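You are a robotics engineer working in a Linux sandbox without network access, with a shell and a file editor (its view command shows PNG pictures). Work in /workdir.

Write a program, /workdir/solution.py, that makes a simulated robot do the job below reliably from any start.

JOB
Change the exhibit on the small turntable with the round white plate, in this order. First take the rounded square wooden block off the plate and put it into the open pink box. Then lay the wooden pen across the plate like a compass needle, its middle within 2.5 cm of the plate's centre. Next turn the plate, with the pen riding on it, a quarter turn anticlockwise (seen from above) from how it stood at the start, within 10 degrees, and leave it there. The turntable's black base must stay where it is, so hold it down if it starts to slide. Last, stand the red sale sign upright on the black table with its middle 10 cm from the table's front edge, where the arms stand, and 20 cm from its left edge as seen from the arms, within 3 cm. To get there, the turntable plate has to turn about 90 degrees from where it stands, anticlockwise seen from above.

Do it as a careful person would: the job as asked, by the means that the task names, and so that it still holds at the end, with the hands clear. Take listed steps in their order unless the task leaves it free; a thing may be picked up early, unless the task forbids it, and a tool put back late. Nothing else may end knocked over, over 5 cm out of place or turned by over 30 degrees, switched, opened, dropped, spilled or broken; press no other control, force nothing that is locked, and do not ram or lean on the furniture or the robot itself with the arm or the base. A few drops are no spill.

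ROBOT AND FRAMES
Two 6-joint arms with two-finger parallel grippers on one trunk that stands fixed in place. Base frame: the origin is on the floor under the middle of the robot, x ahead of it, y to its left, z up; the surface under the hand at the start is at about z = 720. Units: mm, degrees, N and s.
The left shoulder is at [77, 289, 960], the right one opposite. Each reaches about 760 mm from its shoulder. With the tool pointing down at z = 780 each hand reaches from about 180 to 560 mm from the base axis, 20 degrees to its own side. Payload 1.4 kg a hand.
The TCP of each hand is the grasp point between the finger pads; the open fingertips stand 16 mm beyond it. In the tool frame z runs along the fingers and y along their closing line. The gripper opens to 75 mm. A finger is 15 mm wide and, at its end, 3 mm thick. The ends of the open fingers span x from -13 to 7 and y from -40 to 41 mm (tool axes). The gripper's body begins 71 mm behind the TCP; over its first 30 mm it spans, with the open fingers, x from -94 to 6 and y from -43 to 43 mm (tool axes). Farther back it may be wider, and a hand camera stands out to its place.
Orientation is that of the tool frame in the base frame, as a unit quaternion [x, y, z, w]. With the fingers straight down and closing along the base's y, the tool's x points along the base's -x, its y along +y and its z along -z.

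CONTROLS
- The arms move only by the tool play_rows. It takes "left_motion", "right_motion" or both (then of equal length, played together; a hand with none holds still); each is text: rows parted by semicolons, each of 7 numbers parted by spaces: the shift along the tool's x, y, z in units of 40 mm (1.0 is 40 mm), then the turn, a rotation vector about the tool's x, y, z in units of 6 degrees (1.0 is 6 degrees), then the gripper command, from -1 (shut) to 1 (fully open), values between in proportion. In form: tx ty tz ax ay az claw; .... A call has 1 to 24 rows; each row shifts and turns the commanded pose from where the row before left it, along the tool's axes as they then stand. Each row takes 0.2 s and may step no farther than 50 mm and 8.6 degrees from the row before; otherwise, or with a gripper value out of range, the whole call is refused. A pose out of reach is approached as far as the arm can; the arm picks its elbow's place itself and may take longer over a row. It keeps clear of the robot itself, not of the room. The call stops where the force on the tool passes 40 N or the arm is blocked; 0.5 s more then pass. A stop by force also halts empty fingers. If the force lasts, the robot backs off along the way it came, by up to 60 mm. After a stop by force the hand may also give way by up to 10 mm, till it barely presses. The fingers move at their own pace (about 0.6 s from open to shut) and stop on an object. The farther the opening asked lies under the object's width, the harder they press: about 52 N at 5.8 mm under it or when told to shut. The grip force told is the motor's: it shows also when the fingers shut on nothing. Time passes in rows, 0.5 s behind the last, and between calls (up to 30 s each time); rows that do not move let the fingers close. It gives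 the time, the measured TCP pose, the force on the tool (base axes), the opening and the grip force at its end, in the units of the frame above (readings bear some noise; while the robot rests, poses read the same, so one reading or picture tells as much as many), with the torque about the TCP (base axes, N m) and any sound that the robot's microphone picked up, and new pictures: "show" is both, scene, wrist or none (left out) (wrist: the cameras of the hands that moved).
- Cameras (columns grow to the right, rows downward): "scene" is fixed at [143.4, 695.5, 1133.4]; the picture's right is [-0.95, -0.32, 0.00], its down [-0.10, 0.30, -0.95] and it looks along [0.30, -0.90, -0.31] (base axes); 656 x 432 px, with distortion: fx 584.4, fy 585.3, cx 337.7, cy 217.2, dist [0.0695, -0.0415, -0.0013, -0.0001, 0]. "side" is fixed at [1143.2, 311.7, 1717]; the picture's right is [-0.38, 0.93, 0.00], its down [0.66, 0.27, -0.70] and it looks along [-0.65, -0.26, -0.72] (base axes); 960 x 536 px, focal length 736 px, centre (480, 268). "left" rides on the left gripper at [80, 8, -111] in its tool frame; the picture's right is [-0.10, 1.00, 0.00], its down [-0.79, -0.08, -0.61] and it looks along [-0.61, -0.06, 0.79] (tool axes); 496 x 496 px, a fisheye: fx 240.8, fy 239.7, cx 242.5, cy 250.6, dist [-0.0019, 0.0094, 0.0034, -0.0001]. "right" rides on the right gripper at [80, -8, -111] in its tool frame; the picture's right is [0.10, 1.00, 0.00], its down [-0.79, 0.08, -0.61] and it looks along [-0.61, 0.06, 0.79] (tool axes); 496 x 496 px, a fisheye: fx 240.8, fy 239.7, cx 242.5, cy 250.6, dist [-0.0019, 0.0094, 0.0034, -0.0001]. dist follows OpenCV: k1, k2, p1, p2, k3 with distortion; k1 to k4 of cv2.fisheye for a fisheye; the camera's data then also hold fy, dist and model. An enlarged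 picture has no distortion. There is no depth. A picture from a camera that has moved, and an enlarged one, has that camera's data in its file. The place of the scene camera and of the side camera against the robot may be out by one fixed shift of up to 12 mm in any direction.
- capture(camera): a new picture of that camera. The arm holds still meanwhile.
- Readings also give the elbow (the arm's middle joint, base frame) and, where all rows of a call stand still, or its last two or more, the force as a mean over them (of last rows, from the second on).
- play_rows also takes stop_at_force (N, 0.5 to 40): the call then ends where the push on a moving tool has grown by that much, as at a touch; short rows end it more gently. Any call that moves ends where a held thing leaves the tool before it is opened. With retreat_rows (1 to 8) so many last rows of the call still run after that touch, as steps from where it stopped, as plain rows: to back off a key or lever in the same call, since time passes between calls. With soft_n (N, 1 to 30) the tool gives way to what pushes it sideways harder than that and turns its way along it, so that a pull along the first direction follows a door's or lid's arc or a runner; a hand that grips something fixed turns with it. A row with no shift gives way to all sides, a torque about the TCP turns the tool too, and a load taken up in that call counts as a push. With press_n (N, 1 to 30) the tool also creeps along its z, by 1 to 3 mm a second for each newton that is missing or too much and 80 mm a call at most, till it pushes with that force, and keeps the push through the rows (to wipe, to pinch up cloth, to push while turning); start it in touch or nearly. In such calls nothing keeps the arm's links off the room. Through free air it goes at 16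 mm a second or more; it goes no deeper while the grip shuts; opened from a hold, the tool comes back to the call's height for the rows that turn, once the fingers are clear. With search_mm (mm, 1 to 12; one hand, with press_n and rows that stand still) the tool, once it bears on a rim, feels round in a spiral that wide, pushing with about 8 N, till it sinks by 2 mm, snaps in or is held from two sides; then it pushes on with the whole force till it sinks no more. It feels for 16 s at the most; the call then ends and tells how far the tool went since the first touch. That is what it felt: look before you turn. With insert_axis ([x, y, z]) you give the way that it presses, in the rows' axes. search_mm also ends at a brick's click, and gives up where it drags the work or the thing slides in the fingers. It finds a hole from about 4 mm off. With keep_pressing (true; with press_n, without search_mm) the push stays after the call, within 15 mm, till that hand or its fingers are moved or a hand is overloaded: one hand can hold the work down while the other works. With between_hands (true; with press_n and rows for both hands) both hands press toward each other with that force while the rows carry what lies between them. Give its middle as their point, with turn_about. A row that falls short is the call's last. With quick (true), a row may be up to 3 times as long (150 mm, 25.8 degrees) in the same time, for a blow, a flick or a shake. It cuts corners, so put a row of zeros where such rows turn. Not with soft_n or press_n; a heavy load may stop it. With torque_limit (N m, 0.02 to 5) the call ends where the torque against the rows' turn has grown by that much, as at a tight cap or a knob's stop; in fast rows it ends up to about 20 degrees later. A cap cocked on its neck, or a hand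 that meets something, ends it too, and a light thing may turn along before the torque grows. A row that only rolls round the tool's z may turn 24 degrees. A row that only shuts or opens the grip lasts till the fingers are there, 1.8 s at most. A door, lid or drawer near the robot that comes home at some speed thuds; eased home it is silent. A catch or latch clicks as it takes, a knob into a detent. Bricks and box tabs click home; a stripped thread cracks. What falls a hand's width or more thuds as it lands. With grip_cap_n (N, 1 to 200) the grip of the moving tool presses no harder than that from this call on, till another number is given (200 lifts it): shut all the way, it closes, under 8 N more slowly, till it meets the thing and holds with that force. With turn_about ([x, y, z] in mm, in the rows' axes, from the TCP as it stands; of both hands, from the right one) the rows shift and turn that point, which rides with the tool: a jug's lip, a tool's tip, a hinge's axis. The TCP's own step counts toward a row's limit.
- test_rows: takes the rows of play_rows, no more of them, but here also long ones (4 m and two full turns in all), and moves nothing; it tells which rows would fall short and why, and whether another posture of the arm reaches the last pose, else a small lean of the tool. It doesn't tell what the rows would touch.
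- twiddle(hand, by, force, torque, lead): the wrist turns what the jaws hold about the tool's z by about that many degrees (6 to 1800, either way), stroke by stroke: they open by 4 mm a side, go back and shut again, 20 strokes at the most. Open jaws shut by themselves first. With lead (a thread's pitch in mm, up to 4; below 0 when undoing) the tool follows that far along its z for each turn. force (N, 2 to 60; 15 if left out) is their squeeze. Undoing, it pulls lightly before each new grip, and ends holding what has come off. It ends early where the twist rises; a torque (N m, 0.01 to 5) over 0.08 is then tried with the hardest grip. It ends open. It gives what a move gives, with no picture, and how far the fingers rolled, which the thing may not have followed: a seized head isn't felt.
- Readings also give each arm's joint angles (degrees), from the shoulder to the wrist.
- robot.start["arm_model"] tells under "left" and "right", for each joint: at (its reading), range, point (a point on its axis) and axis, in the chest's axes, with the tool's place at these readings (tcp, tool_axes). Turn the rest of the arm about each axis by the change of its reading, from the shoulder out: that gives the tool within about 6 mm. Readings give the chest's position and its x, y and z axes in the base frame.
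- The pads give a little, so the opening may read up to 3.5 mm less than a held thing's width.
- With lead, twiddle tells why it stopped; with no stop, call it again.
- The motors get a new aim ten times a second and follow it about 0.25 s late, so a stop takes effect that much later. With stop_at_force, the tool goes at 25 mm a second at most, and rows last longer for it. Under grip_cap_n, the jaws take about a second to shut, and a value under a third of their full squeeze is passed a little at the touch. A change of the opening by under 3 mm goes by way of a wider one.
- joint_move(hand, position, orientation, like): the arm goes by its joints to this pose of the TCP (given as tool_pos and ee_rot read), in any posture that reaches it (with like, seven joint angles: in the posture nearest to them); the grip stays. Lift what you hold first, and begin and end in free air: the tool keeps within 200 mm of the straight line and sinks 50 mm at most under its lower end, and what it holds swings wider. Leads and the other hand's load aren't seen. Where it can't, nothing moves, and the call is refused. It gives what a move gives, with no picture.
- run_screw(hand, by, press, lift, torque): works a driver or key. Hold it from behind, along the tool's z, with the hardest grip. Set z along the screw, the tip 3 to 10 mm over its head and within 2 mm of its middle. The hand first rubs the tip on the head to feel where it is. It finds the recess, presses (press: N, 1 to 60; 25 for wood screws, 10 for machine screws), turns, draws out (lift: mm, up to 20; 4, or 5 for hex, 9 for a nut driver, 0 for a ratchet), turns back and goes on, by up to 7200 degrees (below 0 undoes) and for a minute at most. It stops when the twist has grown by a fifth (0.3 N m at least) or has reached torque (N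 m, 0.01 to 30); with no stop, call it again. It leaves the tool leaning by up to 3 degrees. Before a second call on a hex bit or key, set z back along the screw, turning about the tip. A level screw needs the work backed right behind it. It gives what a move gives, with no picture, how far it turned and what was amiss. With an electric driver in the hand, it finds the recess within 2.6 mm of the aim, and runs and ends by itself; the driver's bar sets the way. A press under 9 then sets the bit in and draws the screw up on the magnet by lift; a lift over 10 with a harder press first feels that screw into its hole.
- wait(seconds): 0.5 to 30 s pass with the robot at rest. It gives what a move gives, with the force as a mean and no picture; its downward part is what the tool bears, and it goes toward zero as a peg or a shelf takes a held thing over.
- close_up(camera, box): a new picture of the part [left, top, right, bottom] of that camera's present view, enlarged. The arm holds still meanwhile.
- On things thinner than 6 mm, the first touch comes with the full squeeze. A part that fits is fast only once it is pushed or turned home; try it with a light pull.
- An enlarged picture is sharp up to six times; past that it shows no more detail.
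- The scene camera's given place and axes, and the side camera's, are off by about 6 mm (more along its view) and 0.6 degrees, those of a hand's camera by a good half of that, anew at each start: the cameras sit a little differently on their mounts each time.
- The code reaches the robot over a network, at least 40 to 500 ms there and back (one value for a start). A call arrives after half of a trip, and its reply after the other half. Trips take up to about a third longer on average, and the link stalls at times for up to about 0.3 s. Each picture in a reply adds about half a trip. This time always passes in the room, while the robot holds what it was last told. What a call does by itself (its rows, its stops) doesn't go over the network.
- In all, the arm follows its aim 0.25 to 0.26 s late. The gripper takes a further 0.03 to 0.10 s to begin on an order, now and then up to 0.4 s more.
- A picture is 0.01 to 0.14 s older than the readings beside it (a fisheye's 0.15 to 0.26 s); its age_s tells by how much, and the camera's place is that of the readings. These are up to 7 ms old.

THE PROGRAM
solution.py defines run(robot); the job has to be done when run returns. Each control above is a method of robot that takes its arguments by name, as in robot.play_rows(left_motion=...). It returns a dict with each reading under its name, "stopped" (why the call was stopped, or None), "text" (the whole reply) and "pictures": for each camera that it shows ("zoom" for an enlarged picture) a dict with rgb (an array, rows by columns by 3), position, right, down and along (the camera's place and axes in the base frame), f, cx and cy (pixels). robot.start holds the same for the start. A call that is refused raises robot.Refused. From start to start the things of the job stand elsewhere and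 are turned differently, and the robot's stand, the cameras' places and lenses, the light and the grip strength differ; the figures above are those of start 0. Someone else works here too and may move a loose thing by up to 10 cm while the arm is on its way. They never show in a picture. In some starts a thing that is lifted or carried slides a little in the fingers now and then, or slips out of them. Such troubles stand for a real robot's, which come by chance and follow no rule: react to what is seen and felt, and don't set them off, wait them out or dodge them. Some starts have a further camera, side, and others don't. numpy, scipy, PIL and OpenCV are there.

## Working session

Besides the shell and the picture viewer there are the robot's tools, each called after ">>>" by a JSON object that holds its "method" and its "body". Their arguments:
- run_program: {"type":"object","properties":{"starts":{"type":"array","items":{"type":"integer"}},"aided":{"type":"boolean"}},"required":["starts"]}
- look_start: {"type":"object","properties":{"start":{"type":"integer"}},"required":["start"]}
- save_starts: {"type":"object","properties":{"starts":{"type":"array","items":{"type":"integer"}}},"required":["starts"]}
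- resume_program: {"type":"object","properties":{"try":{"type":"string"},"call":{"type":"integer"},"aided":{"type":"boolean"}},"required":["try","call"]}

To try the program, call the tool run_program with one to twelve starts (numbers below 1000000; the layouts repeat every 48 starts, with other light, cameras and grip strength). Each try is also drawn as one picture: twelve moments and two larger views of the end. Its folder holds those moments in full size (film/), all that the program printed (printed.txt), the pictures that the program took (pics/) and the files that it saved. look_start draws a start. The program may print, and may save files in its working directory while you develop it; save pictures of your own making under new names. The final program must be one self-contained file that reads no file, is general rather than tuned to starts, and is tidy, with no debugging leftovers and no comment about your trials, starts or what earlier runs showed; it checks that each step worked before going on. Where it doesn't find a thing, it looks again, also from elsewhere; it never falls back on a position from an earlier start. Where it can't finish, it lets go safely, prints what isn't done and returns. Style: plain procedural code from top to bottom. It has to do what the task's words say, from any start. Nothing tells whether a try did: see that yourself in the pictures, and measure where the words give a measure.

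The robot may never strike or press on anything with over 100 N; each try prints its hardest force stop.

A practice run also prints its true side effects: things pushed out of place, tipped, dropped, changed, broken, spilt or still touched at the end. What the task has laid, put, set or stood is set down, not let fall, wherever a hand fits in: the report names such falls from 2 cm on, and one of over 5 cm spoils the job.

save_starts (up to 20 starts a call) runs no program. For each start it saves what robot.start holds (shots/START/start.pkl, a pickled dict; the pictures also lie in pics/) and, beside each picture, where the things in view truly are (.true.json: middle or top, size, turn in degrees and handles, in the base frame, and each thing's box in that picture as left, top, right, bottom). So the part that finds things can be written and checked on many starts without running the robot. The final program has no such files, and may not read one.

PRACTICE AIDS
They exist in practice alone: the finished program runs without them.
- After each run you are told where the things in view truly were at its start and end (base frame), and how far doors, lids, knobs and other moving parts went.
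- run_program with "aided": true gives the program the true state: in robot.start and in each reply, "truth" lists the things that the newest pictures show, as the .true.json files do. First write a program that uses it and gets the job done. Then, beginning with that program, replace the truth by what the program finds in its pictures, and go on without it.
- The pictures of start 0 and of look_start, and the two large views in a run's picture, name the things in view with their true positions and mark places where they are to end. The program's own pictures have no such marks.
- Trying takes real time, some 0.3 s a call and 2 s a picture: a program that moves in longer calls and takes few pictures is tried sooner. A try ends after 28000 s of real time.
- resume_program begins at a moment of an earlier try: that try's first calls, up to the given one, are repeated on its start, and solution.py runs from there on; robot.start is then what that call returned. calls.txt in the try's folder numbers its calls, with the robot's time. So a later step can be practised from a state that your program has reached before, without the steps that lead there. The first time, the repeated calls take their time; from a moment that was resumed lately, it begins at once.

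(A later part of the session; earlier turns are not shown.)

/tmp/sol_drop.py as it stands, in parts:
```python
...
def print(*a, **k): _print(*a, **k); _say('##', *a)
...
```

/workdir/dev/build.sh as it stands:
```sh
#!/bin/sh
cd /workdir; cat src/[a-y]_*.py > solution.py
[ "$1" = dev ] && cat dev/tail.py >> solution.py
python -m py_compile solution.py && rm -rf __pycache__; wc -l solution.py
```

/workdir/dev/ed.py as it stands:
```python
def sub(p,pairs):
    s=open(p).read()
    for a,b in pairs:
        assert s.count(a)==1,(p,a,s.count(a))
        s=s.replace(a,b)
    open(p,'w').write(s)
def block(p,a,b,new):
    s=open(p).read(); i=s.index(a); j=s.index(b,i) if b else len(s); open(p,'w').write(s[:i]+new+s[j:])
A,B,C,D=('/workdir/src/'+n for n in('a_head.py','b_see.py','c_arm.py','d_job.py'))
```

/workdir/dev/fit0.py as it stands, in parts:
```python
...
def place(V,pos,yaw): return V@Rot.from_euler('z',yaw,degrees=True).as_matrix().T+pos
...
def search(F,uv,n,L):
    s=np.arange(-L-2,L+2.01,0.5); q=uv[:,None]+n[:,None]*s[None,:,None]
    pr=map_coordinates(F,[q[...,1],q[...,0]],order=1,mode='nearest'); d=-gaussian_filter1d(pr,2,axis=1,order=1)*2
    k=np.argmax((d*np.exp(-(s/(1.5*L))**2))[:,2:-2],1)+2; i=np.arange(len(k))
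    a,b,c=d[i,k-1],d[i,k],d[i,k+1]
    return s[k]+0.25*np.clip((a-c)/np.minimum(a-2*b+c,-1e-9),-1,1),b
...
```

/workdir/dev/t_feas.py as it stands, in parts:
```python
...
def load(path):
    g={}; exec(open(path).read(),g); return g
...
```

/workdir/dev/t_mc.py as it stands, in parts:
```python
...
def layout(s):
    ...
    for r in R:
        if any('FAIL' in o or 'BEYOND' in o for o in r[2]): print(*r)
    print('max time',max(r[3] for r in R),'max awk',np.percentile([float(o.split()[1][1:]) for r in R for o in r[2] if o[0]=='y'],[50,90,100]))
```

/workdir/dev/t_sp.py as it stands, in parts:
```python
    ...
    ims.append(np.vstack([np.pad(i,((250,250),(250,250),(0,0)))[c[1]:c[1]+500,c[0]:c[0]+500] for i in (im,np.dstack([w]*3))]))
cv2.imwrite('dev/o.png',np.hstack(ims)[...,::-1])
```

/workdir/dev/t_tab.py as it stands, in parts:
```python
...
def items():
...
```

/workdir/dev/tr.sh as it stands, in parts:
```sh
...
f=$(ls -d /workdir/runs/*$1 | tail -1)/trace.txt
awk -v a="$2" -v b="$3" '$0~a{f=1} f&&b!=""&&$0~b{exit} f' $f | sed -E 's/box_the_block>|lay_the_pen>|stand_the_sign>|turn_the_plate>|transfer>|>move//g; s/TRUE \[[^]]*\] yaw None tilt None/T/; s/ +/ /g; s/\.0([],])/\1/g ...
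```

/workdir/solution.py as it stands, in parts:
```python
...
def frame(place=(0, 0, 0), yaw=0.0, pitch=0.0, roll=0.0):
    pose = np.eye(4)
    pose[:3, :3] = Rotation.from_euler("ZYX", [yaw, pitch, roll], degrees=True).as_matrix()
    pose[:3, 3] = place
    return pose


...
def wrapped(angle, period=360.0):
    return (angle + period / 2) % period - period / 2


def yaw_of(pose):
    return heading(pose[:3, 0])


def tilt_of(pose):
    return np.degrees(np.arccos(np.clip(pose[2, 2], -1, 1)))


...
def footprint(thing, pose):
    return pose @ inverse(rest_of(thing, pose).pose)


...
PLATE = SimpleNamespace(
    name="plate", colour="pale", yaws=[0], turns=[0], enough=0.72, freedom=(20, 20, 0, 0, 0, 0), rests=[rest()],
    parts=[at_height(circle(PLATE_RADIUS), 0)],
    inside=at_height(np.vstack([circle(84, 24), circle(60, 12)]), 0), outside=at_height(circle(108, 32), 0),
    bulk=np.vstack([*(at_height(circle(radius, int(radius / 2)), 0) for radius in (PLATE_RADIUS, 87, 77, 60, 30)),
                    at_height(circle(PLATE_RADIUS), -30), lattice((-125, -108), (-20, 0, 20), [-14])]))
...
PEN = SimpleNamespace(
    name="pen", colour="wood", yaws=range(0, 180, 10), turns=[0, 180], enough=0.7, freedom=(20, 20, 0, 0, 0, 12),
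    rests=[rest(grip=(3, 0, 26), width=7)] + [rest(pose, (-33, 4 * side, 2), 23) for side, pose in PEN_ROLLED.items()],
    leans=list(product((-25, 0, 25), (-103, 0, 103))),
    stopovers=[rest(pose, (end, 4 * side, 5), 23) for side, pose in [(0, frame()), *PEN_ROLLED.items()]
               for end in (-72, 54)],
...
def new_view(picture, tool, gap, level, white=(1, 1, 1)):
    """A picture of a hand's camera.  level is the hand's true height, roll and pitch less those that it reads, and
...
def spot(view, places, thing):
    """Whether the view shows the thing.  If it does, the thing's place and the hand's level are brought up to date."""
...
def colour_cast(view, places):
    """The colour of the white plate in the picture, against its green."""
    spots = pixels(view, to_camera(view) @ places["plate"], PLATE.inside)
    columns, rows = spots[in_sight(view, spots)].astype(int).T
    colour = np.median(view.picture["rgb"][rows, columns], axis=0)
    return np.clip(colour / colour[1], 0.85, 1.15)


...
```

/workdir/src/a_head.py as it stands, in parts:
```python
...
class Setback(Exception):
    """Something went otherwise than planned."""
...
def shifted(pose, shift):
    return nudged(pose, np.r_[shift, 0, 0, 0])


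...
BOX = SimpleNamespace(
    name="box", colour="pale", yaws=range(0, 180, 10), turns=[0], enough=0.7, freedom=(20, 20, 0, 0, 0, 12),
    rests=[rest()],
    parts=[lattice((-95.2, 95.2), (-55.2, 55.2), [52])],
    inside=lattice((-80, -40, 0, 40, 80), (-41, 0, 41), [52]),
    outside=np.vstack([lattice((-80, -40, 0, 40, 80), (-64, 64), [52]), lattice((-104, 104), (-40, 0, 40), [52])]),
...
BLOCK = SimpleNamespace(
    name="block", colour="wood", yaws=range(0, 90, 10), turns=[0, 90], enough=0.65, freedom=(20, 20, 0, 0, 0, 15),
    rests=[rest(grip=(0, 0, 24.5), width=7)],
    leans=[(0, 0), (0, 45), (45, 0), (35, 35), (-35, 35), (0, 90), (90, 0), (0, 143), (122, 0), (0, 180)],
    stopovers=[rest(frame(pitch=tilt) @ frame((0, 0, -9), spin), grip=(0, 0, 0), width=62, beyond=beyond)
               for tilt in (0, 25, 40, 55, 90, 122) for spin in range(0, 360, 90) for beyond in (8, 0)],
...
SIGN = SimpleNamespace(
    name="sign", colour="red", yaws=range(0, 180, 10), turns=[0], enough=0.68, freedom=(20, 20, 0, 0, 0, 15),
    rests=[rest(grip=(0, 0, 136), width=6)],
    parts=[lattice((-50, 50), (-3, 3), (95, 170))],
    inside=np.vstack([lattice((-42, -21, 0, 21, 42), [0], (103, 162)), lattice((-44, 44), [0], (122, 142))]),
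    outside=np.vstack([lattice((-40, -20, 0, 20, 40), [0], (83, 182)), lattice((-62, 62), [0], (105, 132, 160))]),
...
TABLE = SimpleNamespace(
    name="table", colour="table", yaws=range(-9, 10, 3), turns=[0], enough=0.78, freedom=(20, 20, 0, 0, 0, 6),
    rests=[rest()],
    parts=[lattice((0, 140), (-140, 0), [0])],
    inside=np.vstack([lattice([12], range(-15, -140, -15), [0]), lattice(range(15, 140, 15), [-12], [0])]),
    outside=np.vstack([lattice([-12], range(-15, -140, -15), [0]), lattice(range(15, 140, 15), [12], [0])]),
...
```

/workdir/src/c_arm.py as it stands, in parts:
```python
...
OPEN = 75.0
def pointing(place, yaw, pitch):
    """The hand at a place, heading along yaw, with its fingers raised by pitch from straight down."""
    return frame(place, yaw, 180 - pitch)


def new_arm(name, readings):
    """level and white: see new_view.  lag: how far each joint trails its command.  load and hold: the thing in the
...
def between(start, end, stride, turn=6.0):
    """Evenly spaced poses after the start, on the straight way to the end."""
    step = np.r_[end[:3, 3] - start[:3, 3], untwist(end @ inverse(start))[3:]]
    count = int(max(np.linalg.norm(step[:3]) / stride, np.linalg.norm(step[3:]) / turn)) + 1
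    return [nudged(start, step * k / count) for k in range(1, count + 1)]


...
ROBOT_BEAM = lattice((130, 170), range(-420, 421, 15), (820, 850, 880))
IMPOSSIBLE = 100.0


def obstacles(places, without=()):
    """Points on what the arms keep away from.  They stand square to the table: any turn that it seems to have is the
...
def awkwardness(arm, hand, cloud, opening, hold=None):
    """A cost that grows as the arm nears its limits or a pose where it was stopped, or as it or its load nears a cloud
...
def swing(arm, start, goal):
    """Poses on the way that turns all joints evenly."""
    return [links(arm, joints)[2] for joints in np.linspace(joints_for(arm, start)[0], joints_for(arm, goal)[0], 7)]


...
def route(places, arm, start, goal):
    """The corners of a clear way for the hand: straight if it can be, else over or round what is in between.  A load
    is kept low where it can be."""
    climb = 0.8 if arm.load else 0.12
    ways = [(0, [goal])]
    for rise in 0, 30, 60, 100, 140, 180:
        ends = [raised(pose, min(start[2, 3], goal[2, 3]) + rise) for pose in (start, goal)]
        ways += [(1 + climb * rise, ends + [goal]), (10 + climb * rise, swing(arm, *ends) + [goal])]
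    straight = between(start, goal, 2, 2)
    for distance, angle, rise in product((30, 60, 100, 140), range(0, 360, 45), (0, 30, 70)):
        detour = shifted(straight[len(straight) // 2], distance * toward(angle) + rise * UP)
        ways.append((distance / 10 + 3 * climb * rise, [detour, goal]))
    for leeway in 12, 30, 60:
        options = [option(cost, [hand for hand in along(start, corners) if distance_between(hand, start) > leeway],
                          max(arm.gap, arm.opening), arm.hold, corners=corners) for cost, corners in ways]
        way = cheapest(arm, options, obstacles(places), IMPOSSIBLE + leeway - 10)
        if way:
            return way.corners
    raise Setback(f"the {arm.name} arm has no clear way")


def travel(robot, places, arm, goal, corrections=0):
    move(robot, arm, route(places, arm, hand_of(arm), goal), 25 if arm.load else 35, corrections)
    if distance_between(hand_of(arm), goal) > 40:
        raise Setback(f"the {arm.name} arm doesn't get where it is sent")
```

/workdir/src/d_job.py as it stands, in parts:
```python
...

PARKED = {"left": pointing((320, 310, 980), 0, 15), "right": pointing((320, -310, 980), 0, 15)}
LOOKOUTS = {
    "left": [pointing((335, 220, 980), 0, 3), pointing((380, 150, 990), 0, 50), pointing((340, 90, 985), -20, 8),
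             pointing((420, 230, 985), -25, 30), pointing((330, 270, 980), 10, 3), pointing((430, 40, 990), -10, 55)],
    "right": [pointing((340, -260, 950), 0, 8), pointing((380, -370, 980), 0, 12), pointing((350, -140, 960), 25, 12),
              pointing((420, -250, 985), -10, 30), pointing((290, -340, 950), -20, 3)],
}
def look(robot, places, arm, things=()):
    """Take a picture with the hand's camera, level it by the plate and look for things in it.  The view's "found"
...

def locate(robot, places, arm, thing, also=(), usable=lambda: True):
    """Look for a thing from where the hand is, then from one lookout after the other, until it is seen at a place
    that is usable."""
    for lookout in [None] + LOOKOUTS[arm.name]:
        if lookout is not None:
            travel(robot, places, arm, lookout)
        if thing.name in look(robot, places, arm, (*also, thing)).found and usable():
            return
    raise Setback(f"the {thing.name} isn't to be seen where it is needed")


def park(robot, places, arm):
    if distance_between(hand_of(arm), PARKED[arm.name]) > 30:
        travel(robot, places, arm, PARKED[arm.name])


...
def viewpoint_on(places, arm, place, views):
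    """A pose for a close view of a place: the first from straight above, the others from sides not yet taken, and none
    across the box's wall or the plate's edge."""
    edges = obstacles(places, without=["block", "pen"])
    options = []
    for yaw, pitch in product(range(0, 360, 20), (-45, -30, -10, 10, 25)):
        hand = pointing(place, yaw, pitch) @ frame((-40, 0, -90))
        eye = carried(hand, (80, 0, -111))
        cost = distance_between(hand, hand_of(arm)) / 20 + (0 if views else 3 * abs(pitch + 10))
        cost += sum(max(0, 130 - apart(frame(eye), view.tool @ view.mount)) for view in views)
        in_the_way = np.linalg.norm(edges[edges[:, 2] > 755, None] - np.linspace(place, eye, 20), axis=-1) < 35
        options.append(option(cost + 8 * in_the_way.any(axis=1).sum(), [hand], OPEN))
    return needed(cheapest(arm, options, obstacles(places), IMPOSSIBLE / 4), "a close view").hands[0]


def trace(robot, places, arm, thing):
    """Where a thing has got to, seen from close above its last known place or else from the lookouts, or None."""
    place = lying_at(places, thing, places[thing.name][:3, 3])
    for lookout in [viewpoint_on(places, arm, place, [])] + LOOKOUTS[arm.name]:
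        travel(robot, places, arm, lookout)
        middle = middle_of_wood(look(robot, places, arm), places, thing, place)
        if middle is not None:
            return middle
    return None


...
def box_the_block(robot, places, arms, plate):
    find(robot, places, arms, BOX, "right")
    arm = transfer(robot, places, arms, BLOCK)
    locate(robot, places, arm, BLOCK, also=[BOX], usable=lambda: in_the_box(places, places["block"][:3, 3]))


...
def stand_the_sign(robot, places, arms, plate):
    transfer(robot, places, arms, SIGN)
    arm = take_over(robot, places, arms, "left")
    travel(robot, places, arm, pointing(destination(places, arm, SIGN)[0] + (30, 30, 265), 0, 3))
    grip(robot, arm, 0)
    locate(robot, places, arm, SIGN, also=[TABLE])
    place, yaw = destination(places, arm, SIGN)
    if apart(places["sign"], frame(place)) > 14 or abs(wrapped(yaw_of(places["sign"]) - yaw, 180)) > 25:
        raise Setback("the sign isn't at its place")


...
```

```bash
cd /workdir && cat > /tmp/e.py <<'E'
exec(open('dev/ed.py').read())
P='''PARKED = {"left": pointing((320, 310, 980), 0, 15), "right": pointing((320, -310, 980), 0, 15)}
'''
sub(D,[(P,'')])
sub(C,[('''IMPOSSIBLE = 100.0
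''',P+'''IMPOSSIBLE = 100.0
'''),
('''    """The corners of a clear way for the hand: straight if it can be, else over or round what is in between.  A load
    is kept low where it can be."""
    climb = 0.8 if arm.load else 0.12
''','''    """The corners of a clear way for the hand: straight if it can be, else over or round what is in between, or at
    worst by way of its parking place.  A load is kept low where it can be."""
    climb, parked = 0.8 if arm.load else 0.12, PARKED[arm.name]
'''),
('''        ways += [(1 + climb * rise, ends + [goal]), (10 + climb * rise, swing(arm, *ends) + [goal])]
''','''        ways += [(1 + climb * rise, ends + [goal]), (10 + climb * rise, swing(arm, *ends) + [goal]),
                 (400 + rise / 10, swing(arm, ends[0], parked) + swing(arm, parked, ends[1]) + [goal])]
''')])
E
python /tmp/e.py; dev/build.sh; sed -i "s/ or 'BEYOND' in o//" dev/t_mc.py; time python dev/t_mc.py
```

```text
1353 solution.py
max time 3.0984840393066406 max awk [ 0.  1. 25.]
real	1m43.769s
user	3m17.862s
sys	0m0.327s
```

```bash
cd /workdir && cat > dev/t_lo.py <<'E'
exec(open('dev/t_mc.py').read().split("def one")[0])
seen={}
for s in range(48):
    places=layout(s); start=pickle.load(open('shots/%d/start.pkl'%s,'rb'))
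    for dy in -25,0:
      pl=dict(places); pl['table']=shifted(places['table'],(-15,dy,0))
      for name in 'left','right':
        arm=new_arm(name,start)
        if name=='right': pl['table']=shifted(places['table'],(-15,-dy,0))
        a=tuple(round(awkwardness(arm,h,obstacles(pl),OPEN)) for h in [PARKED[name]]+LOOKOUTS[name])
        seen.setdefault((name,dy,a),[]).append(tuple(places['plate'][:2,3]))
for k in sorted(seen): print(k,set(seen[k]))
E
python dev/t_lo.py
```

```text
('left', -25, (0, 0, 0, 0, 0, 0, 0)) {(np.float64(430.0), np.float64(50.0)), (np.float64(430.0), np.float64(0.0)), (np.float64(480.0), np.float64(0.0)), (np.float64(480.0), np.float64(-50.0))}
('left', -25, (0, 0, 0, 0, 0, 2, 0)) {(np.float64(430.0), np.float64(-50.0))}
('left', -25, (0, 0, 0, 0, 18, 0, 0)) {(np.float64(480.0), np.float64(-100.0))}
('left', -25, (1, 17, 0, 0, 112, 203, 0)) {(np.float64(430.0), np.float64(-100.0))}
('left', 0, (0, 0, 0, 0, 0, 0, 0)) {(np.float64(430.0), np.float64(0.0)), (np.float64(480.0), np.float64(0.0)), (np.float64(480.0), np.float64(-100.0)), (np.float64(430.0), np.float64(50.0)), (np.float64(480.0), np.float64(-50.0))}
('left', 0, (0, 0, 0, 0, 0, 2, 0)) {(np.float64(430.0), np.float64(-50.0))}
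('left', 0, (0, 0, 0, 0, 13, 96, 0)) {(np.float64(430.0), np.float64(-100.0))}
('right', -25, (0, 0, 0, 0, 0, 0)) {(np.float64(430.0), np.float64(0.0)), (np.float64(430.0), np.float64(-100.0)), (np.float64(480.0), np.float64(0.0)), (np.float64(480.0), np.float64(-100.0)), (np.float64(430.0), np.float64(50.0)), (np.float64(430.0), np.float64(-50.0)), (np.float64(480.0), np.float64(-50.0))}
('right', 0, (0, 0, 0, 0, 0, 0)) {(np.float64(430.0), np.float64(0.0)), (np.float64(430.0), np.float64(-100.0)), (np.float64(480.0), np.float64(0.0)), (np.float64(480.0), np.float64(-100.0)), (np.float64(430.0), np.float64(50.0)), (np.float64(430.0), np.float64(-50.0)), (np.float64(480.0), np.float64(-50.0))}
```

```bash
cd /workdir && cat > /tmp/e.py <<'E'
exec(open('dev/ed.py').read())
block(D,'def locate(','def park(','''def lookouts(places, arm):
    return [pose for pose in LOOKOUTS[arm.name] if awkwardness(arm, pose, obstacles(places), OPEN) < COMFORTABLE]


def locate(robot, places, arm, *things, usable=lambda: True):
    """Look from where the hand is, then from one lookout after the other, until one view shows the things at places
    that are usable."""
    names = [thing.name for thing in things]
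    for lookout in [None] + lookouts(places, arm):
        if lookout is not None:
            travel(robot, places, arm, lookout)
        if set(names) <= set(look(robot, places, arm, things).found) and usable():
            return
    raise Setback(f"no view shows the {' and the '.join(names)} where needed")


''')
sub(C,[('''IMPOSSIBLE = 100.0
''','''COMFORTABLE, IMPOSSIBLE = 25.0, 100.0
''')])
sub(D,[("obstacles(places), IMPOSSIBLE / 4)","obstacles(places), COMFORTABLE)"),
("[viewpoint_on(places, arm, place, [])] + LOOKOUTS[arm.name]","[viewpoint_on(places, arm, place, [])] + lookouts(places, arm)"),
("locate(robot, places, arm, BLOCK, also=[BOX], usable","locate(robot, places, arm, BOX, BLOCK, usable"),
("locate(robot, places, arm, SIGN, also=[TABLE])","locate(robot, places, arm, SIGN, TABLE)")])
E
python /tmp/e.py; dev/build.sh dev; grep -n "also" src/*; cat runs/035_start1029/calls.txt | sed -n 30,48p
```

```text
1422 solution.py
src/d_job.py:152:    """The best grasp from which the thing can also be set down at its place, or None.  It shuns the blind poses, from
30 46.3 s play_rows
31 48.0 s play_rows
32 50.1 s play_rows
33 50.2 s capture
34 52.6 s play_rows
35 52.8 s capture
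36 58.5 s play_rows
37 59.6 s play_rows
38 59.8 s capture
39 60.7 s capture
40 63.9 s play_rows
41 64.1 s capture
42 67.2 s play_rows
43 67.5 s capture
44 71.5 s play_rows
45 72.8 s play_rows
46 78.4 s play_rows
47 79.7 s play_rows
48 80.8 s play_rows
```

```bash
cd /workdir && dev/build.sh dev && printf '\ndef box_the_block(*a): pass\n' >> solution.py
```

```text
1422 solution.py
```

>>> {"method": "resume_program", "body": {"try": "035_start1029", "call": 44, "aided": true}}

```text
start 1029: the program ran to its end; ended at 441 s after 206 calls; force stops 0; side effects: none; picture: runs/036_start1029/film.png
truly, at the start (base frame, mm): wooden soap bar middle [480.0, -10.0, 782.0], turned -90.0 degrees; gift box top [432.0, -315.0, 724.0], turned 83.0 degrees; wooden pen middle [516.0, 245.0, 741.0], turned 0.0 degrees; show turntable top top [480.0, 0.0, 762.0], turned -90.0 degrees; turntable plate middle [480.0, 0.0, 758.0], turned to 0.0 degrees (shut 0.0, open 360.0); sale sign middle [753.0, 179.0, 805.0], turned -90.0 degrees; display table front strip top [405.0, -250.0, 720.0], turned -90.0 degrees; show turntable middle [461.0, 0.0, 736.0], turned -90.0 degrees; turntable key middle [368.0, 0.0, 745.0], slid to -0.0 (shut 0.0, open 3.0); gift box middle [432.0, -315.0, 746.0], turned 83.0 degrees
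truly, at the end (base frame, mm): wooden soap bar middle [430.0, -316.0, 743.0], turned -179.0 degrees; gift box top [432.0, -315.0, 724.0], turned 83.0 degrees; wooden pen middle [485.0, 2.0, 771.0], turned 125.0 degrees; show turntable top top [480.0, 0.0, 762.0], turned 85.0 degrees; turntable plate middle [480.0, 0.0, 758.0], turned to 174.6 degrees (shut 0.0, open 360.0); sale sign middle [364.0, 228.0, 805.0], turned -76.0 degrees; display table front strip top [405.0, -250.0, 720.0], turned -90.0 degrees; show turntable middle [461.0, 0.0, 736.0], turned -90.0 degrees; gift box middle [432.0, -315.0, 746.0], turned 83.0 degrees; turntable key middle [368.0, 0.0, 745.0], slid to -0.0 (shut 0.0, open 3.0); near case latch middle [733.0, -274.0, 888.0], turned to 176.0 degrees (shut 0.0, open 176.0); near stay arm middle [588.0, -644.0, 982.0], turned to -0.0 degrees (shut -4.0, open 175.0)
truly, parts that move: turntable plate turns from 0 (shut) to 360 (open) degrees: 0 at the start, -6.8 to 175 on the way, 174.6 at the end; turntable key slides from 0 (shut) to 3 (open) mm: -0 at the start, -0 to -0 on the way, -0 at the end; near case latch turns from 0 (shut) to 176 (open) degrees: 176 at the start, 176 to 176 on the way, 176 at the end; near stay arm turns from -4 (shut) to 175 (open) degrees: -0 at the start, -0 to -0 on the way, -0 at the end
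no print match
setback: no view shows the pen where needed
no print match
setback: no view shows the pen where needed
no print match
no print match
no print match
no print match
done
calls 206 pictures 76 cpu 79
```

>>> {"method": "resume_program", "body": {"try": "034_start1026", "call": 44, "aided": true}}

```text
start 1026: the program ran to its end; ended at 244 s after 109 calls; force stops 0; side effects: none; picture: runs/037_start1026/film.png
truly, at the start (base frame, mm): wooden soap bar middle [430.0, -110.0, 782.0], turned -90.0 degrees; gift box top [332.0, -276.0, 724.0], turned -171.0 degrees; wooden pen middle [483.0, 169.0, 741.0], turned 0.0 degrees; show turntable top top [430.0, -100.0, 762.0], turned -90.0 degrees; turntable plate middle [430.0, -100.0, 758.0], turned to 0.0 degrees (shut 0.0, open 360.0); sale sign middle [638.0, 51.0, 805.0], turned -90.0 degrees; display table front strip top [355.0, -350.0, 720.0], turned -90.0 degrees; show turntable middle [411.0, -100.0, 736.0], turned -90.0 degrees; turntable key middle [318.0, -100.0, 745.0], slid to -0.0 (shut 0.0, open 3.0); gift box middle [332.0, -276.0, 746.0], turned -171.0 degrees
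truly, at the end (base frame, mm): wooden soap bar middle [329.0, -277.0, 743.0], turned -178.0 degrees; gift box top [332.0, -276.0, 724.0], turned -171.0 degrees; wooden pen middle [432.0, -104.0, 771.0], turned 49.0 degrees; show turntable top top [430.0, -100.0, 762.0], turned -2.0 degrees; turntable plate middle [430.0, -100.0, 758.0], turned to 87.7 degrees (shut 0.0, open 360.0); sale sign middle [314.0, 112.0, 805.0], turned -90.0 degrees; display table front strip top [355.0, -350.0, 720.0], turned -90.0 degrees; show turntable middle [411.0, -100.0, 736.0], turned -90.0 degrees; gift box middle [332.0, -276.0, 746.0], turned -171.0 degrees; turntable key middle [318.0, -100.0, 745.0], slid to -0.0 (shut 0.0, open 3.0); near case latch middle [683.0, -374.0, 888.0], turned to 176.0 degrees (shut 0.0, open 176.0)
truly, parts that move: turntable plate turns from 0 (shut) to 360 (open) degrees: 0 at the start, -9 to 88 on the way, 87.7 at the end; turntable key slides from 0 (shut) to 3 (open) mm: -0 at the start, -0 to -0 on the way, -0 at the end; near case latch turns from 0 (shut) to 176 (open) degrees: 176 at the start, 176 to 176 on the way, 176 at the end
done
calls 109 pictures 28 cpu 23
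```

```bash
cd /workdir && grep -v -E "^[0-9]+-[0-9]+ |level" runs/036_start1029/trace.txt | cut -c1-150 | sed 's/yaw None tilt None//' | head -150
```

```text
2 LOOK survey
    plate q0.96 at [483.2  -9.4 762. ] yaw -0 tilt 0  TRUE [480.0, 0.0, 758.0]  1.1
    box q0.97 at [ 431.5 -315.7  720. ] yaw 82 tilt 0  TRUE [432.0, -315.0, 746.0] yaw 83.0 tilt 0 
5 LOOK survey
    plate q0.95 at [470.2  -3.4 762. ] yaw -0 tilt 0  TRUE [480.0, 0.0, 758.0]  1.1
    table q0.98 at [261.6 405.7 720. ] yaw -1 tilt 0
    pen q0.62 NOT FOUND  TRUE [527.0, 337.0, 728.0] yaw 5.0 tilt 103 
    sign q0.00 NOT FOUND  TRUE [753.0, 179.0, 805.0] yaw -90.0 tilt 0 
7 LOOK survey
    plate q0.99 at [473.5  -9.5 762. ] yaw -0 tilt 0  TRUE [480.0, 0.0, 758.0]  1.1
    pen q0.91 at [539.2 347.8 732.9] yaw 3 tilt 103  TRUE [527.0, 337.0, 728.0] yaw 5.0 tilt 103 
    sign q0.99 at [754.7 157.5 720. ] yaw 84 tilt 0  TRUE [753.0, 179.0, 805.0] yaw -90.0 tilt 0 
10 LOOK survey>read_plate
    plate q0.98 at [476.2 -12.2 762. ] yaw -0 tilt 0  TRUE [480.0, 0.0, 758.0]  1.1
    block q0.57 NOT FOUND  TRUE [430.0, -316.0, 743.0] yaw -179.0 tilt 0 
12 LOOK lay_the_pen>transfer>find>locate
    plate q0.99 at [476.8 -12.4 762. ] yaw -0 tilt 0  TRUE [480.0, 0.0, 758.0]  1.1
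    pen q0.51 NOT FOUND  TRUE [527.0, 337.0, 728.0] yaw 5.0 tilt 103 
14 LOOK lay_the_pen>transfer>find>locate
    plate q0.95 at [471.9  -1.4 762. ] yaw -0 tilt 0  TRUE [480.0, 0.0, 758.0]  1.1
    pen q0.55 NOT FOUND  TRUE [527.0, 337.0, 728.0] yaw 5.0 tilt 103 
16 LOOK lay_the_pen>transfer>find>locate
    plate q0.99 at [474.   -9.1 762. ] yaw -0 tilt 0  TRUE [480.0, 0.0, 758.0]  1.1
    pen q0.92 at [538.7 347.6 732.9] yaw 4 tilt 103  TRUE [527.0, 337.0, 728.0] yaw 5.0 tilt 103 
18 LOOK lay_the_pen>transfer>pick_up
    plate q0.62 NOT FOUND  TRUE [480.0, 0.0, 758.0]  1.1
    pen q0.93 at [530.4 357.4 732.9] yaw 3 tilt 103  TRUE [527.0, 337.0, 728.0] yaw 5.0 tilt 103 
24 LOOK lay_the_pen>transfer>carry
    held q0.82/0.92 [536.7 356.5 775.5] yaw -0 tilt 103 change [ 4.   2.  -0.3  0.5 -4.   0.3] TRUE ([534.0, 339.0, 767.0], 2.0, 101)
    plate q0.00 NOT FOUND  TRUE [480.0, 0.0, 758.0]  1.1
27 LOOK lay_the_pen>transfer>carry
    held q0.73/0.77 [486.9  -0.2 803.9] yaw -51 tilt 103 change [ 0.2 -0.1 -0.3 -0.   0.5 -0.1] TRUE ([476.0, 0.0, 794.0], -50.0, 104)
    plate q0.89 at [472.2 -10.1 762. ] yaw -0 tilt 0  TRUE [480.0, 0.0, 758.0]  1.1
37 LOOK lay_the_pen>inspect_exhibit>read_plate
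    plate q0.99 at [476.7 -12.  762. ] yaw -0 tilt 0  TRUE [480.0, 0.0, 758.0]  0.2
    pen q0.81 at [489.5  -3.6 774.9] yaw -51 tilt 103  TRUE [475.0, -3.0, 771.0] yaw -50.0 tilt 103 
    print -0.5
40 LOOK turn_the_plate>inspect_exhibit>read_plate
    plate q0.99 at [478. -10. 762.] yaw -0 tilt 0  TRUE [480.0, 0.0, 758.0]  0.2
    pen q0.84 at [490.6  -1.4 774.9] yaw -51 tilt 103  TRUE [475.0, -3.0, 771.0] yaw -50.0 tilt 103 
    print -0.5
50 LOOK turn_the_plate>inspect_exhibit>read_plate
    plate q0.96 at [476.7 -11.9 762. ] yaw -0 tilt 0  TRUE [480.0, 0.0, 758.0]  85.4
    pen q0.67 NOT FOUND  TRUE [482.0, -5.0, 771.0] yaw 35.0 tilt 103 
    print None
52 LOOK turn_the_plate>lay_the_pen>transfer>find>locate
    plate q0.96 at [476.8 -12.  762. ] yaw -0 tilt 0  TRUE [480.0, 0.0, 758.0]  85.4
    pen q0.70 NOT FOUND  TRUE [482.0, -5.0, 771.0] yaw 35.0 tilt 103 
54 LOOK turn_the_plate>lay_the_pen>transfer>find>locate
    plate q0.97 at [472.1  -2.3 762. ] yaw -0 tilt 0  TRUE [480.0, 0.0, 758.0]  85.4
    pen q0.59 NOT FOUND  TRUE [482.0, -5.0, 771.0] yaw 35.0 tilt 103 
56 LOOK turn_the_plate>lay_the_pen>transfer>find>locate
    plate q0.99 at [473.8  -8.9 762. ] yaw -0 tilt 0  TRUE [480.0, 0.0, 758.0]  85.4
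    pen q0.59 NOT FOUND  TRUE [482.0, -5.0, 771.0] yaw 35.0 tilt 103 
58 LOOK turn_the_plate>lay_the_pen>transfer>find>locate
    plate q0.79 at [469.3 -11.9 762. ] yaw -0 tilt 0  TRUE [480.0, 0.0, 758.0]  85.4
    pen q0.56 NOT FOUND  TRUE [482.0, -5.0, 771.0] yaw 35.0 tilt 103 
60 LOOK turn_the_plate>lay_the_pen>transfer>find>locate
    plate q0.97 at [471.7   1.3 762. ] yaw 0 tilt 0  TRUE [480.0, 0.0, 758.0]  85.4
    pen q0.54 NOT FOUND  TRUE [482.0, -5.0, 771.0] yaw 35.0 tilt 103 
62 LOOK turn_the_plate>lay_the_pen>transfer>find>locate
    plate q0.98 at [473.    0.4 762. ] yaw 0 tilt 0  TRUE [480.0, 0.0, 758.0]  85.4
    pen q0.53 NOT FOUND  TRUE [482.0, -5.0, 771.0] yaw 35.0 tilt 103 
64 LOOK turn_the_plate>lay_the_pen>transfer>find>locate
    plate q0.97 at [474.2 -10.3 762. ] yaw 0 tilt 0  TRUE [480.0, 0.0, 758.0]  85.4
    pen q0.74 at [469.3   0.3 774.9] yaw 34 tilt 103  TRUE [482.0, -5.0, 771.0] yaw 35.0 tilt 103 
68 LOOK turn_the_plate>lay_the_pen>transfer>pick_up
    plate q0.95 at [477.4 -12.6 762. ] yaw 0 tilt 0  TRUE [480.0, 0.0, 758.0]  85.4
    pen q0.69 NOT FOUND  TRUE [482.0, -5.0, 771.0] yaw 35.0 tilt 103 
69 LOOK turn_the_plate>lay_the_pen>transfer>pick_up>locate
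    plate q0.96 at [477.4 -12.6 762. ] yaw 0 tilt 0  TRUE [480.0, 0.0, 758.0]  85.4
    pen q0.58 NOT FOUND  TRUE [482.0, -5.0, 771.0] yaw 35.0 tilt 103 
71 LOOK turn_the_plate>lay_the_pen>transfer>pick_up>locate
    plate q0.94 at [472.4  -2.  762. ] yaw 0 tilt 0  TRUE [480.0, 0.0, 758.0]  85.4
    pen q0.55 NOT FOUND  TRUE [482.0, -5.0, 771.0] yaw 35.0 tilt 103 
73 LOOK turn_the_plate>lay_the_pen>transfer>pick_up>locate
    plate q0.98 at [474.1  -8.3 762. ] yaw 0 tilt 0  TRUE [480.0, 0.0, 758.0]  85.4
    pen q0.55 NOT FOUND  TRUE [482.0, -5.0, 771.0] yaw 35.0 tilt 103 
75 LOOK turn_the_plate>lay_the_pen>transfer>pick_up>locate
    plate q0.91 at [468.4 -11.4 762. ] yaw 0 tilt 0  TRUE [480.0, 0.0, 758.0]  85.4
    pen q0.65 NOT FOUND  TRUE [482.0, -5.0, 771.0] yaw 35.0 tilt 103 
77 LOOK turn_the_plate>lay_the_pen>transfer>pick_up>locate
    plate q0.97 at [472.1   1.  762. ] yaw 0 tilt 0  TRUE [480.0, 0.0, 758.0]  85.4
    pen q0.54 NOT FOUND  TRUE [482.0, -5.0, 771.0] yaw 35.0 tilt 103 
79 LOOK turn_the_plate>lay_the_pen>transfer>pick_up>locate
    plate q0.98 at [472.3   1.6 762. ] yaw 0 tilt 0  TRUE [480.0, 0.0, 758.0]  85.4
    pen q0.67 NOT FOUND  TRUE [482.0, -5.0, 771.0] yaw 35.0 tilt 103 
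81 LOOK turn_the_plate>lay_the_pen>transfer>pick_up>locate
    plate q0.96 at [474.1 -10.7 762. ] yaw 0 tilt 0  TRUE [480.0, 0.0, 758.0]  85.4
    pen q0.82 at [469.4  -0.  774.9] yaw 34 tilt 103  TRUE [482.0, -5.0, 771.0] yaw 35.0 tilt 103 
84 LOOK turn_the_plate>lay_the_pen>transfer>pick_up
    plate q0.90 at [473.3 -14.2 762. ] yaw 0 tilt 0  TRUE [480.0, 0.0, 758.0]  85.4
    pen q0.57 NOT FOUND  TRUE [482.0, -5.0, 771.0] yaw 35.0 tilt 103 
85 LOOK turn_the_plate>lay_the_pen>transfer>pick_up>locate
    plate q0.93 at [473.3 -14.2 762. ] yaw 0 tilt 0  TRUE [480.0, 0.0, 758.0]  85.4
    pen q0.58 NOT FOUND  TRUE [482.0, -5.0, 771.0] yaw 35.0 tilt 103 
87 LOOK turn_the_plate>lay_the_pen>transfer>pick_up>locate
    plate q0.95 at [472.8  -2.8 762. ] yaw 0 tilt 0  TRUE [480.0, 0.0, 758.0]  85.4
    pen q0.56 NOT FOUND  TRUE [482.0, -5.0, 771.0] yaw 35.0 tilt 103 
89 LOOK turn_the_plate>lay_the_pen>transfer>pick_up>locate
    plate q0.97 at [474.1  -7.9 762. ] yaw 0 tilt 0  TRUE [480.0, 0.0, 758.0]  85.4
    pen q0.55 NOT FOUND  TRUE [482.0, -5.0, 771.0] yaw 35.0 tilt 103 
91 LOOK turn_the_plate>lay_the_pen>transfer>pick_up>locate
    plate q0.90 at [468.9 -12.7 762. ] yaw 0 tilt 0  TRUE [480.0, 0.0, 758.0]  85.4
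    pen q0.52 NOT FOUND  TRUE [482.0, -5.0, 771.0] yaw 35.0 tilt 103 
93 LOOK turn_the_plate>lay_the_pen>transfer>pick_up>locate
    plate q0.97 at [472.1   1.  762. ] yaw 0 tilt 0  TRUE [480.0, 0.0, 758.0]  85.4
    pen q0.55 NOT FOUND  TRUE [482.0, -5.0, 771.0] yaw 35.0 tilt 103 
95 LOOK turn_the_plate>lay_the_pen>transfer>pick_up>locate
    plate q0.98 at [473.6  -0.3 762. ] yaw 0 tilt 0  TRUE [480.0, 0.0, 758.0]  85.4
    pen q0.55 NOT FOUND  TRUE [482.0, -5.0, 771.0] yaw 35.0 tilt 103 
97 LOOK turn_the_plate>lay_the_pen>transfer>pick_up>locate
    plate q0.96 at [473.2 -10.4 762. ] yaw 0 tilt 0  TRUE [480.0, 0.0, 758.0]  85.4
    pen q0.50 NOT FOUND  TRUE [482.0, -5.0, 771.0] yaw 35.0 tilt 103 
## setback: no view shows the pen where needed
101 LOOK set_to_rights>study>trace
    plate q0.98 at [479.6 -11.4 762. ] yaw 0 tilt 0  TRUE [480.0, 0.0, 758.0]  85.4
103 LOOK set_to_rights>study>trace
    plate q0.92 at [471.4  -2.  762. ] yaw 0 tilt 0  TRUE [480.0, 0.0, 758.0]  85.4
105 LOOK set_to_rights>study
    plate q0.97 at [478.8  -9.5 762. ] yaw 0 tilt 0  TRUE [480.0, 0.0, 758.0]  85.4
108 LOOK turn_the_plate>inspect_exhibit>read_plate
    plate q0.97 at [477.3 -10.7 762. ] yaw 0 tilt 0  TRUE [480.0, 0.0, 758.0]  85.4
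    pen q0.68 NOT FOUND  TRUE [482.0, -5.0, 771.0] yaw 35.0 tilt 103 
    print None
110 LOOK turn_the_plate>lay_the_pen>transfer>find>locate
    plate q0.97 at [477.6 -10.9 762. ] yaw 0 tilt 0  TRUE [480.0, 0.0, 758.0]  85.4
    pen q0.75 at [469.3  -0.5 774.9] yaw 34 tilt 103  TRUE [482.0, -5.0, 771.0] yaw 35.0 tilt 103 
113 LOOK turn_the_plate>lay_the_pen>transfer>pick_up
    plate q0.95 at [477.3 -12.8 762. ] yaw 0 tilt 0  TRUE [480.0, 0.0, 758.0]  85.4
    pen q0.60 NOT FOUND  TRUE [482.0, -5.0, 771.0] yaw 35.0 tilt 103 
114 LOOK turn_the_plate>lay_the_pen>transfer>pick_up>locate
    plate q0.96 at [477.5 -12.7 762. ] yaw 0 tilt 0  TRUE [480.0, 0.0, 758.0]  85.4
    pen q0.81 at [477.7  -7.4 762. ] yaw 35 tilt 0  TRUE [482.0, -5.0, 771.0] yaw 35.0 tilt 103 
117 LOOK turn_the_plate>lay_the_pen>transfer>pick_up
    plate q0.93 at [479.5  -9.9 762. ] yaw 0 tilt 0  TRUE [480.0, 0.0, 758.0]  85.4
    pen q0.62 NOT FOUND  TRUE [482.0, -5.0, 771.0] yaw 35.0 tilt 103 
118 LOOK turn_the_plate>lay_the_pen>transfer>pick_up>locate
    plate q0.94 at [479.7  -9.9 762. ] yaw 0 tilt 0  TRUE [480.0, 0.0, 758.0]  85.4
    pen q0.70 NOT FOUND  TRUE [482.0, -5.0, 771.0] yaw 35.0 tilt 103 
120 LOOK turn_the_plate>lay_the_pen>transfer>pick_up>locate
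    plate q0.94 at [472.7  -1.5 762. ] yaw 0 tilt 0  TRUE [480.0, 0.0, 758.0]  85.4
    pen q0.55 NOT FOUND  TRUE [482.0, -5.0, 771.0] yaw 35.0 tilt 103 
122 LOOK turn_the_plate>lay_the_pen>transfer>pick_up>locate
    plate q0.98 at [474.1  -8.9 762. ] yaw 0 tilt 0  TRUE [480.0, 0.0, 758.0]  85.4
    pen q0.62 NOT FOUND  TRUE [482.0, -5.0, 771.0] yaw 35.0 tilt 103 
124 LOOK turn_the_plate>lay_the_pen>transfer>pick_up>locate
    plate q0.92 at [469.3 -12.4 762. ] yaw 0 tilt 0  TRUE [480.0, 0.0, 758.0]  85.4
    pen q0.53 NOT FOUND  TRUE [482.0, -5.0, 771.0] yaw 35.0 tilt 103 
126 LOOK turn_the_plate>lay_the_pen>transfer>pick_up>locate
```

```bash
cd /workdir && cat > dev/t_show.py <<'E'
import pickle,sys,cv2,numpy as np
start, log = pickle.load(open('runs/%s/log.pkl'%sys.argv[1],'rb'))
ims=[]
for n in map(int,sys.argv[2:]):
    p=list(log[n-1][2]['pictures'].values())[0]; im=cv2.resize(p['rgb'],(500,int(500*p['rgb'].shape[0]/p['rgb'].shape[1])),interpolation=cv2.INTER_AREA)
    im=np.pad(im,((0,max(0,500-im.shape[0])),(0,0),(0,0)))[:500].copy(); cv2.putText(im,str(n),(5,25),0,0.8,(255,0,255),2); ims.append(im)
while len(ims)%3: ims.append(ims[0]*0)
cv2.imwrite('dev/o.png',np.vstack([np.hstack(ims[i:i+3]) for i in range(0,len(ims),3)])[...,::-1])
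E
python dev/t_show.py 036_start1029 10 11 38 50 51 54
```

```text
(no output)
```

View /workdir/dev/o.png

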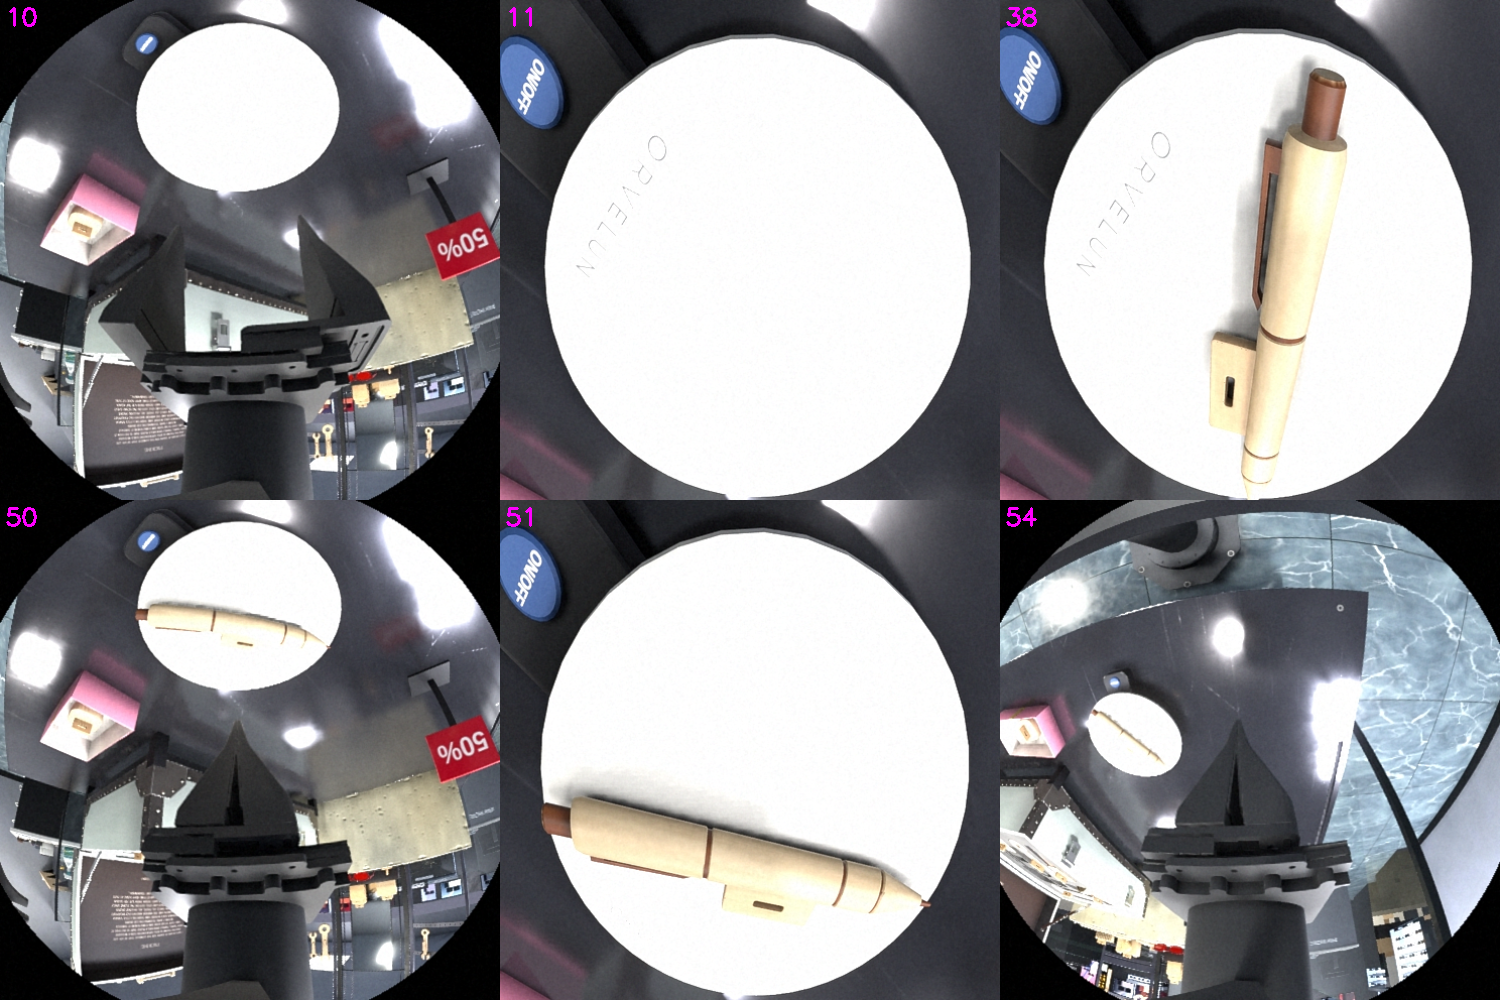

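```bash
cd /workdir && cat > dev/t_q.py <<'E'
import glob,re,pickle,numpy as np,collections
def vec(s): return np.array([float(x) for x in s.replace(',',' ').split()])
st=collections.defaultdict(list); pr=collections.Counter()
for f in sorted(glob.glob('runs/*/trace.txt')):
    if f[5:8]<'016': continue
    txt=open(f).read()
    for blk in re.split(r'\n(?=\d+ LOOK)',txt):
        head=blk.split('\n')[0].split()[-1]
        for m in re.finditer(r'(pen|block) q(\S+) (at|NOT)',blk):
            k=(m[1],'inspect' if 'inspect' in head else head.split('>')[-1]); st[k].append((float(m[2]),m[3]=='at',f[5:-10]))
        m=re.search(r'print (\S+)',blk)
        if m: pr[m[1]=='None']+=1
for k,v in sorted(st.items()):
    q=np.array([x[0] for x in v]); print(k,len(v),'not found',sum(not x[1] for x in v),'q pct',np.percentile(q,[2,10,50]).round(2), collections.Counter(x[2] for x in v if not x[1]).most_common(8) if k[1] in('inspect','pick_up') else '')
print(pr)
E
python dev/t_q.py
```

```text
('block', 'locate') 644 not found 257 q pct [0.28 0.43 0.74] 
('block', 'pick_up') 246 not found 27 q pct [0.41 0.6  0.87] [('028_start160', 14), ('023_start126', 3), ('028_start154', 3), ('023_start128', 2), ('028_start158', 2), ('027_start142', 1), ('031_start157', 1), ('033_start157', 1)]
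('block', 'read_plate') 163 not found 8 q pct [0.58 0.77 0.83] 
('pen', 'inspect') 543 not found 2 q pct [0.83 0.91 0.95] [('036_start1029', 2)]
('pen', 'locate') 205 not found 34 q pct [0.52 0.58 0.96] 
('pen', 'pick_up') 175 not found 6 q pct [0.61 0.91 0.96] [('036_start1029', 4), ('018_start71', 1), ('035_start1029', 1)]
('pen', 'survey') 165 not found 2 q pct [0.92 0.96 0.98] 
Counter({False: 461, True: 23})
```

```bash
cd /workdir && cat > dev/t_ws.py <<'E'
import glob,re,pickle,numpy as np,random
def vec(s): return np.array([float(x) for x in s.replace(',',' ').split()])
random.seed(1); out=[]
for f in sorted(glob.glob('runs/*/trace.txt')):
    if f[5:8]<'016': continue
    txt=open(f).read(); log=None; per=0
    for blk in re.split(r'\n(?=\d+ LOOK)',txt):
        head=blk.split('\n')[0]; l=re.search(r'level \[(.*?)\]',blk)
        if 'held' in blk: continue
        for m in re.finditer(r'(pen|block) q(\S+) (at|NOT).*TRUE \[(.*?)\] yaw (\S+) tilt (\S+)',blk):
            q=float(m[2]); tilt=float(m[6])
            if m[1]=='block' and tilt>8 or m[1]=='pen' and 8<tilt<95: continue
            if random.random()>(0.7 if 0.4<q<0.78 else 0.1) or (per>7 and '1029' not in f): continue
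            try: log=log or pickle.load(open(f[:-9]+'log.pkl','rb'))[1]
            except Exception: continue
            n=int(head.split()[0]); rep=log[n-1][2]
            if log[n-1][0]!='capture': continue
            name=list(rep['pictures'])[0]; k=n-2
            while log[k][0]!='play_rows': k-=1
            T={t['name']:t for t in rep['truth'] if 'centre' in t}; per+=1
            out.append(dict(name=f[5:-10],n=n,arm=name,pic=rep['pictures'][name],rd={a:v for a,v in log[k][2].items() if a not in('pictures','truth')},level=vec(l[1]),T=T,thing=m[1],q=q,head=head))
print(len(out)); pickle.dump(out,open('dev/ws.pkl','wb'))
E
python dev/t_ws.py; cat > dev/t_ws2.py <<'E'
import sys,pickle
from multiprocessing import Pool
exec(open('solution.py').read().split('# ---------------------------------------------------------------- development')[0])
np.set_printoptions(precision=2, suppress=True, linewidth=200)
data=pickle.load(open('dev/ws.pkl','rb'))
exec(sys.argv[2] if len(sys.argv)>2 else '')
_f=fit; Q=[]
def fit(*a,**k):
    r=_f(*a,**k); Q.append(r); return r
def one(i):
    d=data[i]; arm=new_arm(d['arm'],d['rd']); T=d['T']; places={}
    for k,n,z in ('plate','turntable plate',762),('box','gift box',720):
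        if n in T: places[k]=frame((*T[n]['centre'][:2],z),T[n].get('yaw') or 0)
    v=new_view(d['pic'],arm.tool,arm.gap,d['level']); white=(1,1,1); off=np.zeros(2)
    if spot(v,places,PLATE):
        white=colour_cast(v,places)
        if 'turntable plate' in T: off=places['plate'][:2,3]-T['turntable plate']['centre'][:2]
    dbt=v.doubt; v=new_view(d['pic'],arm.tool,arm.gap,v.level,white); v.doubt=dbt
    th=PEN if d['thing']=='pen' else BLOCK; t=T['wooden pen' if th is PEN else 'wooden soap bar']
    Q.clear(); ok=spot(v,places,th)
    if not ok: return 0,np.nan,np.nan,np.nan
    p=places[th.name]; best=[r for r in Q if r.pose is p][0]
    return 1,np.linalg.norm(footprint(th,p)[:2,3]-t['centre'][:2]-off),abs(wrapped(yaw_of(p)-t['yaw']-(90 if th is BLOCK and 0 else 0),180)),abs(tilt_of(p)-t['tilt'])
with Pool(2) as P: R=np.array(P.map(one,range(len(data))))
pickle.dump(R,open('dev/ws_%s.pkl'%sys.argv[1],'wb'))
for th in 'pen','block':
    m=np.array([d['thing']==th for d in data]); r=R[m]; f=r[r[:,0]==1]
    print(th,m.sum(),'found',len(f),'pos>30',(f[:,1]>30).sum(),'median',np.median(f[:,1]).round(1),'yaw>15',(f[:,2]>15).sum(),'tilt wrong',(f[:,3]>30).sum())
E
time python dev/t_ws2.py old
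```

```text
286
pen 141 found 110 pos>30 0 median 3.0 yaw>15 0 tilt wrong 1
block 145 found 119 pos>30 0 median 6.7 yaw>15 3 tilt wrong 0
real	1m5.137s
user	1m52.413s
sys	0m3.180s
```

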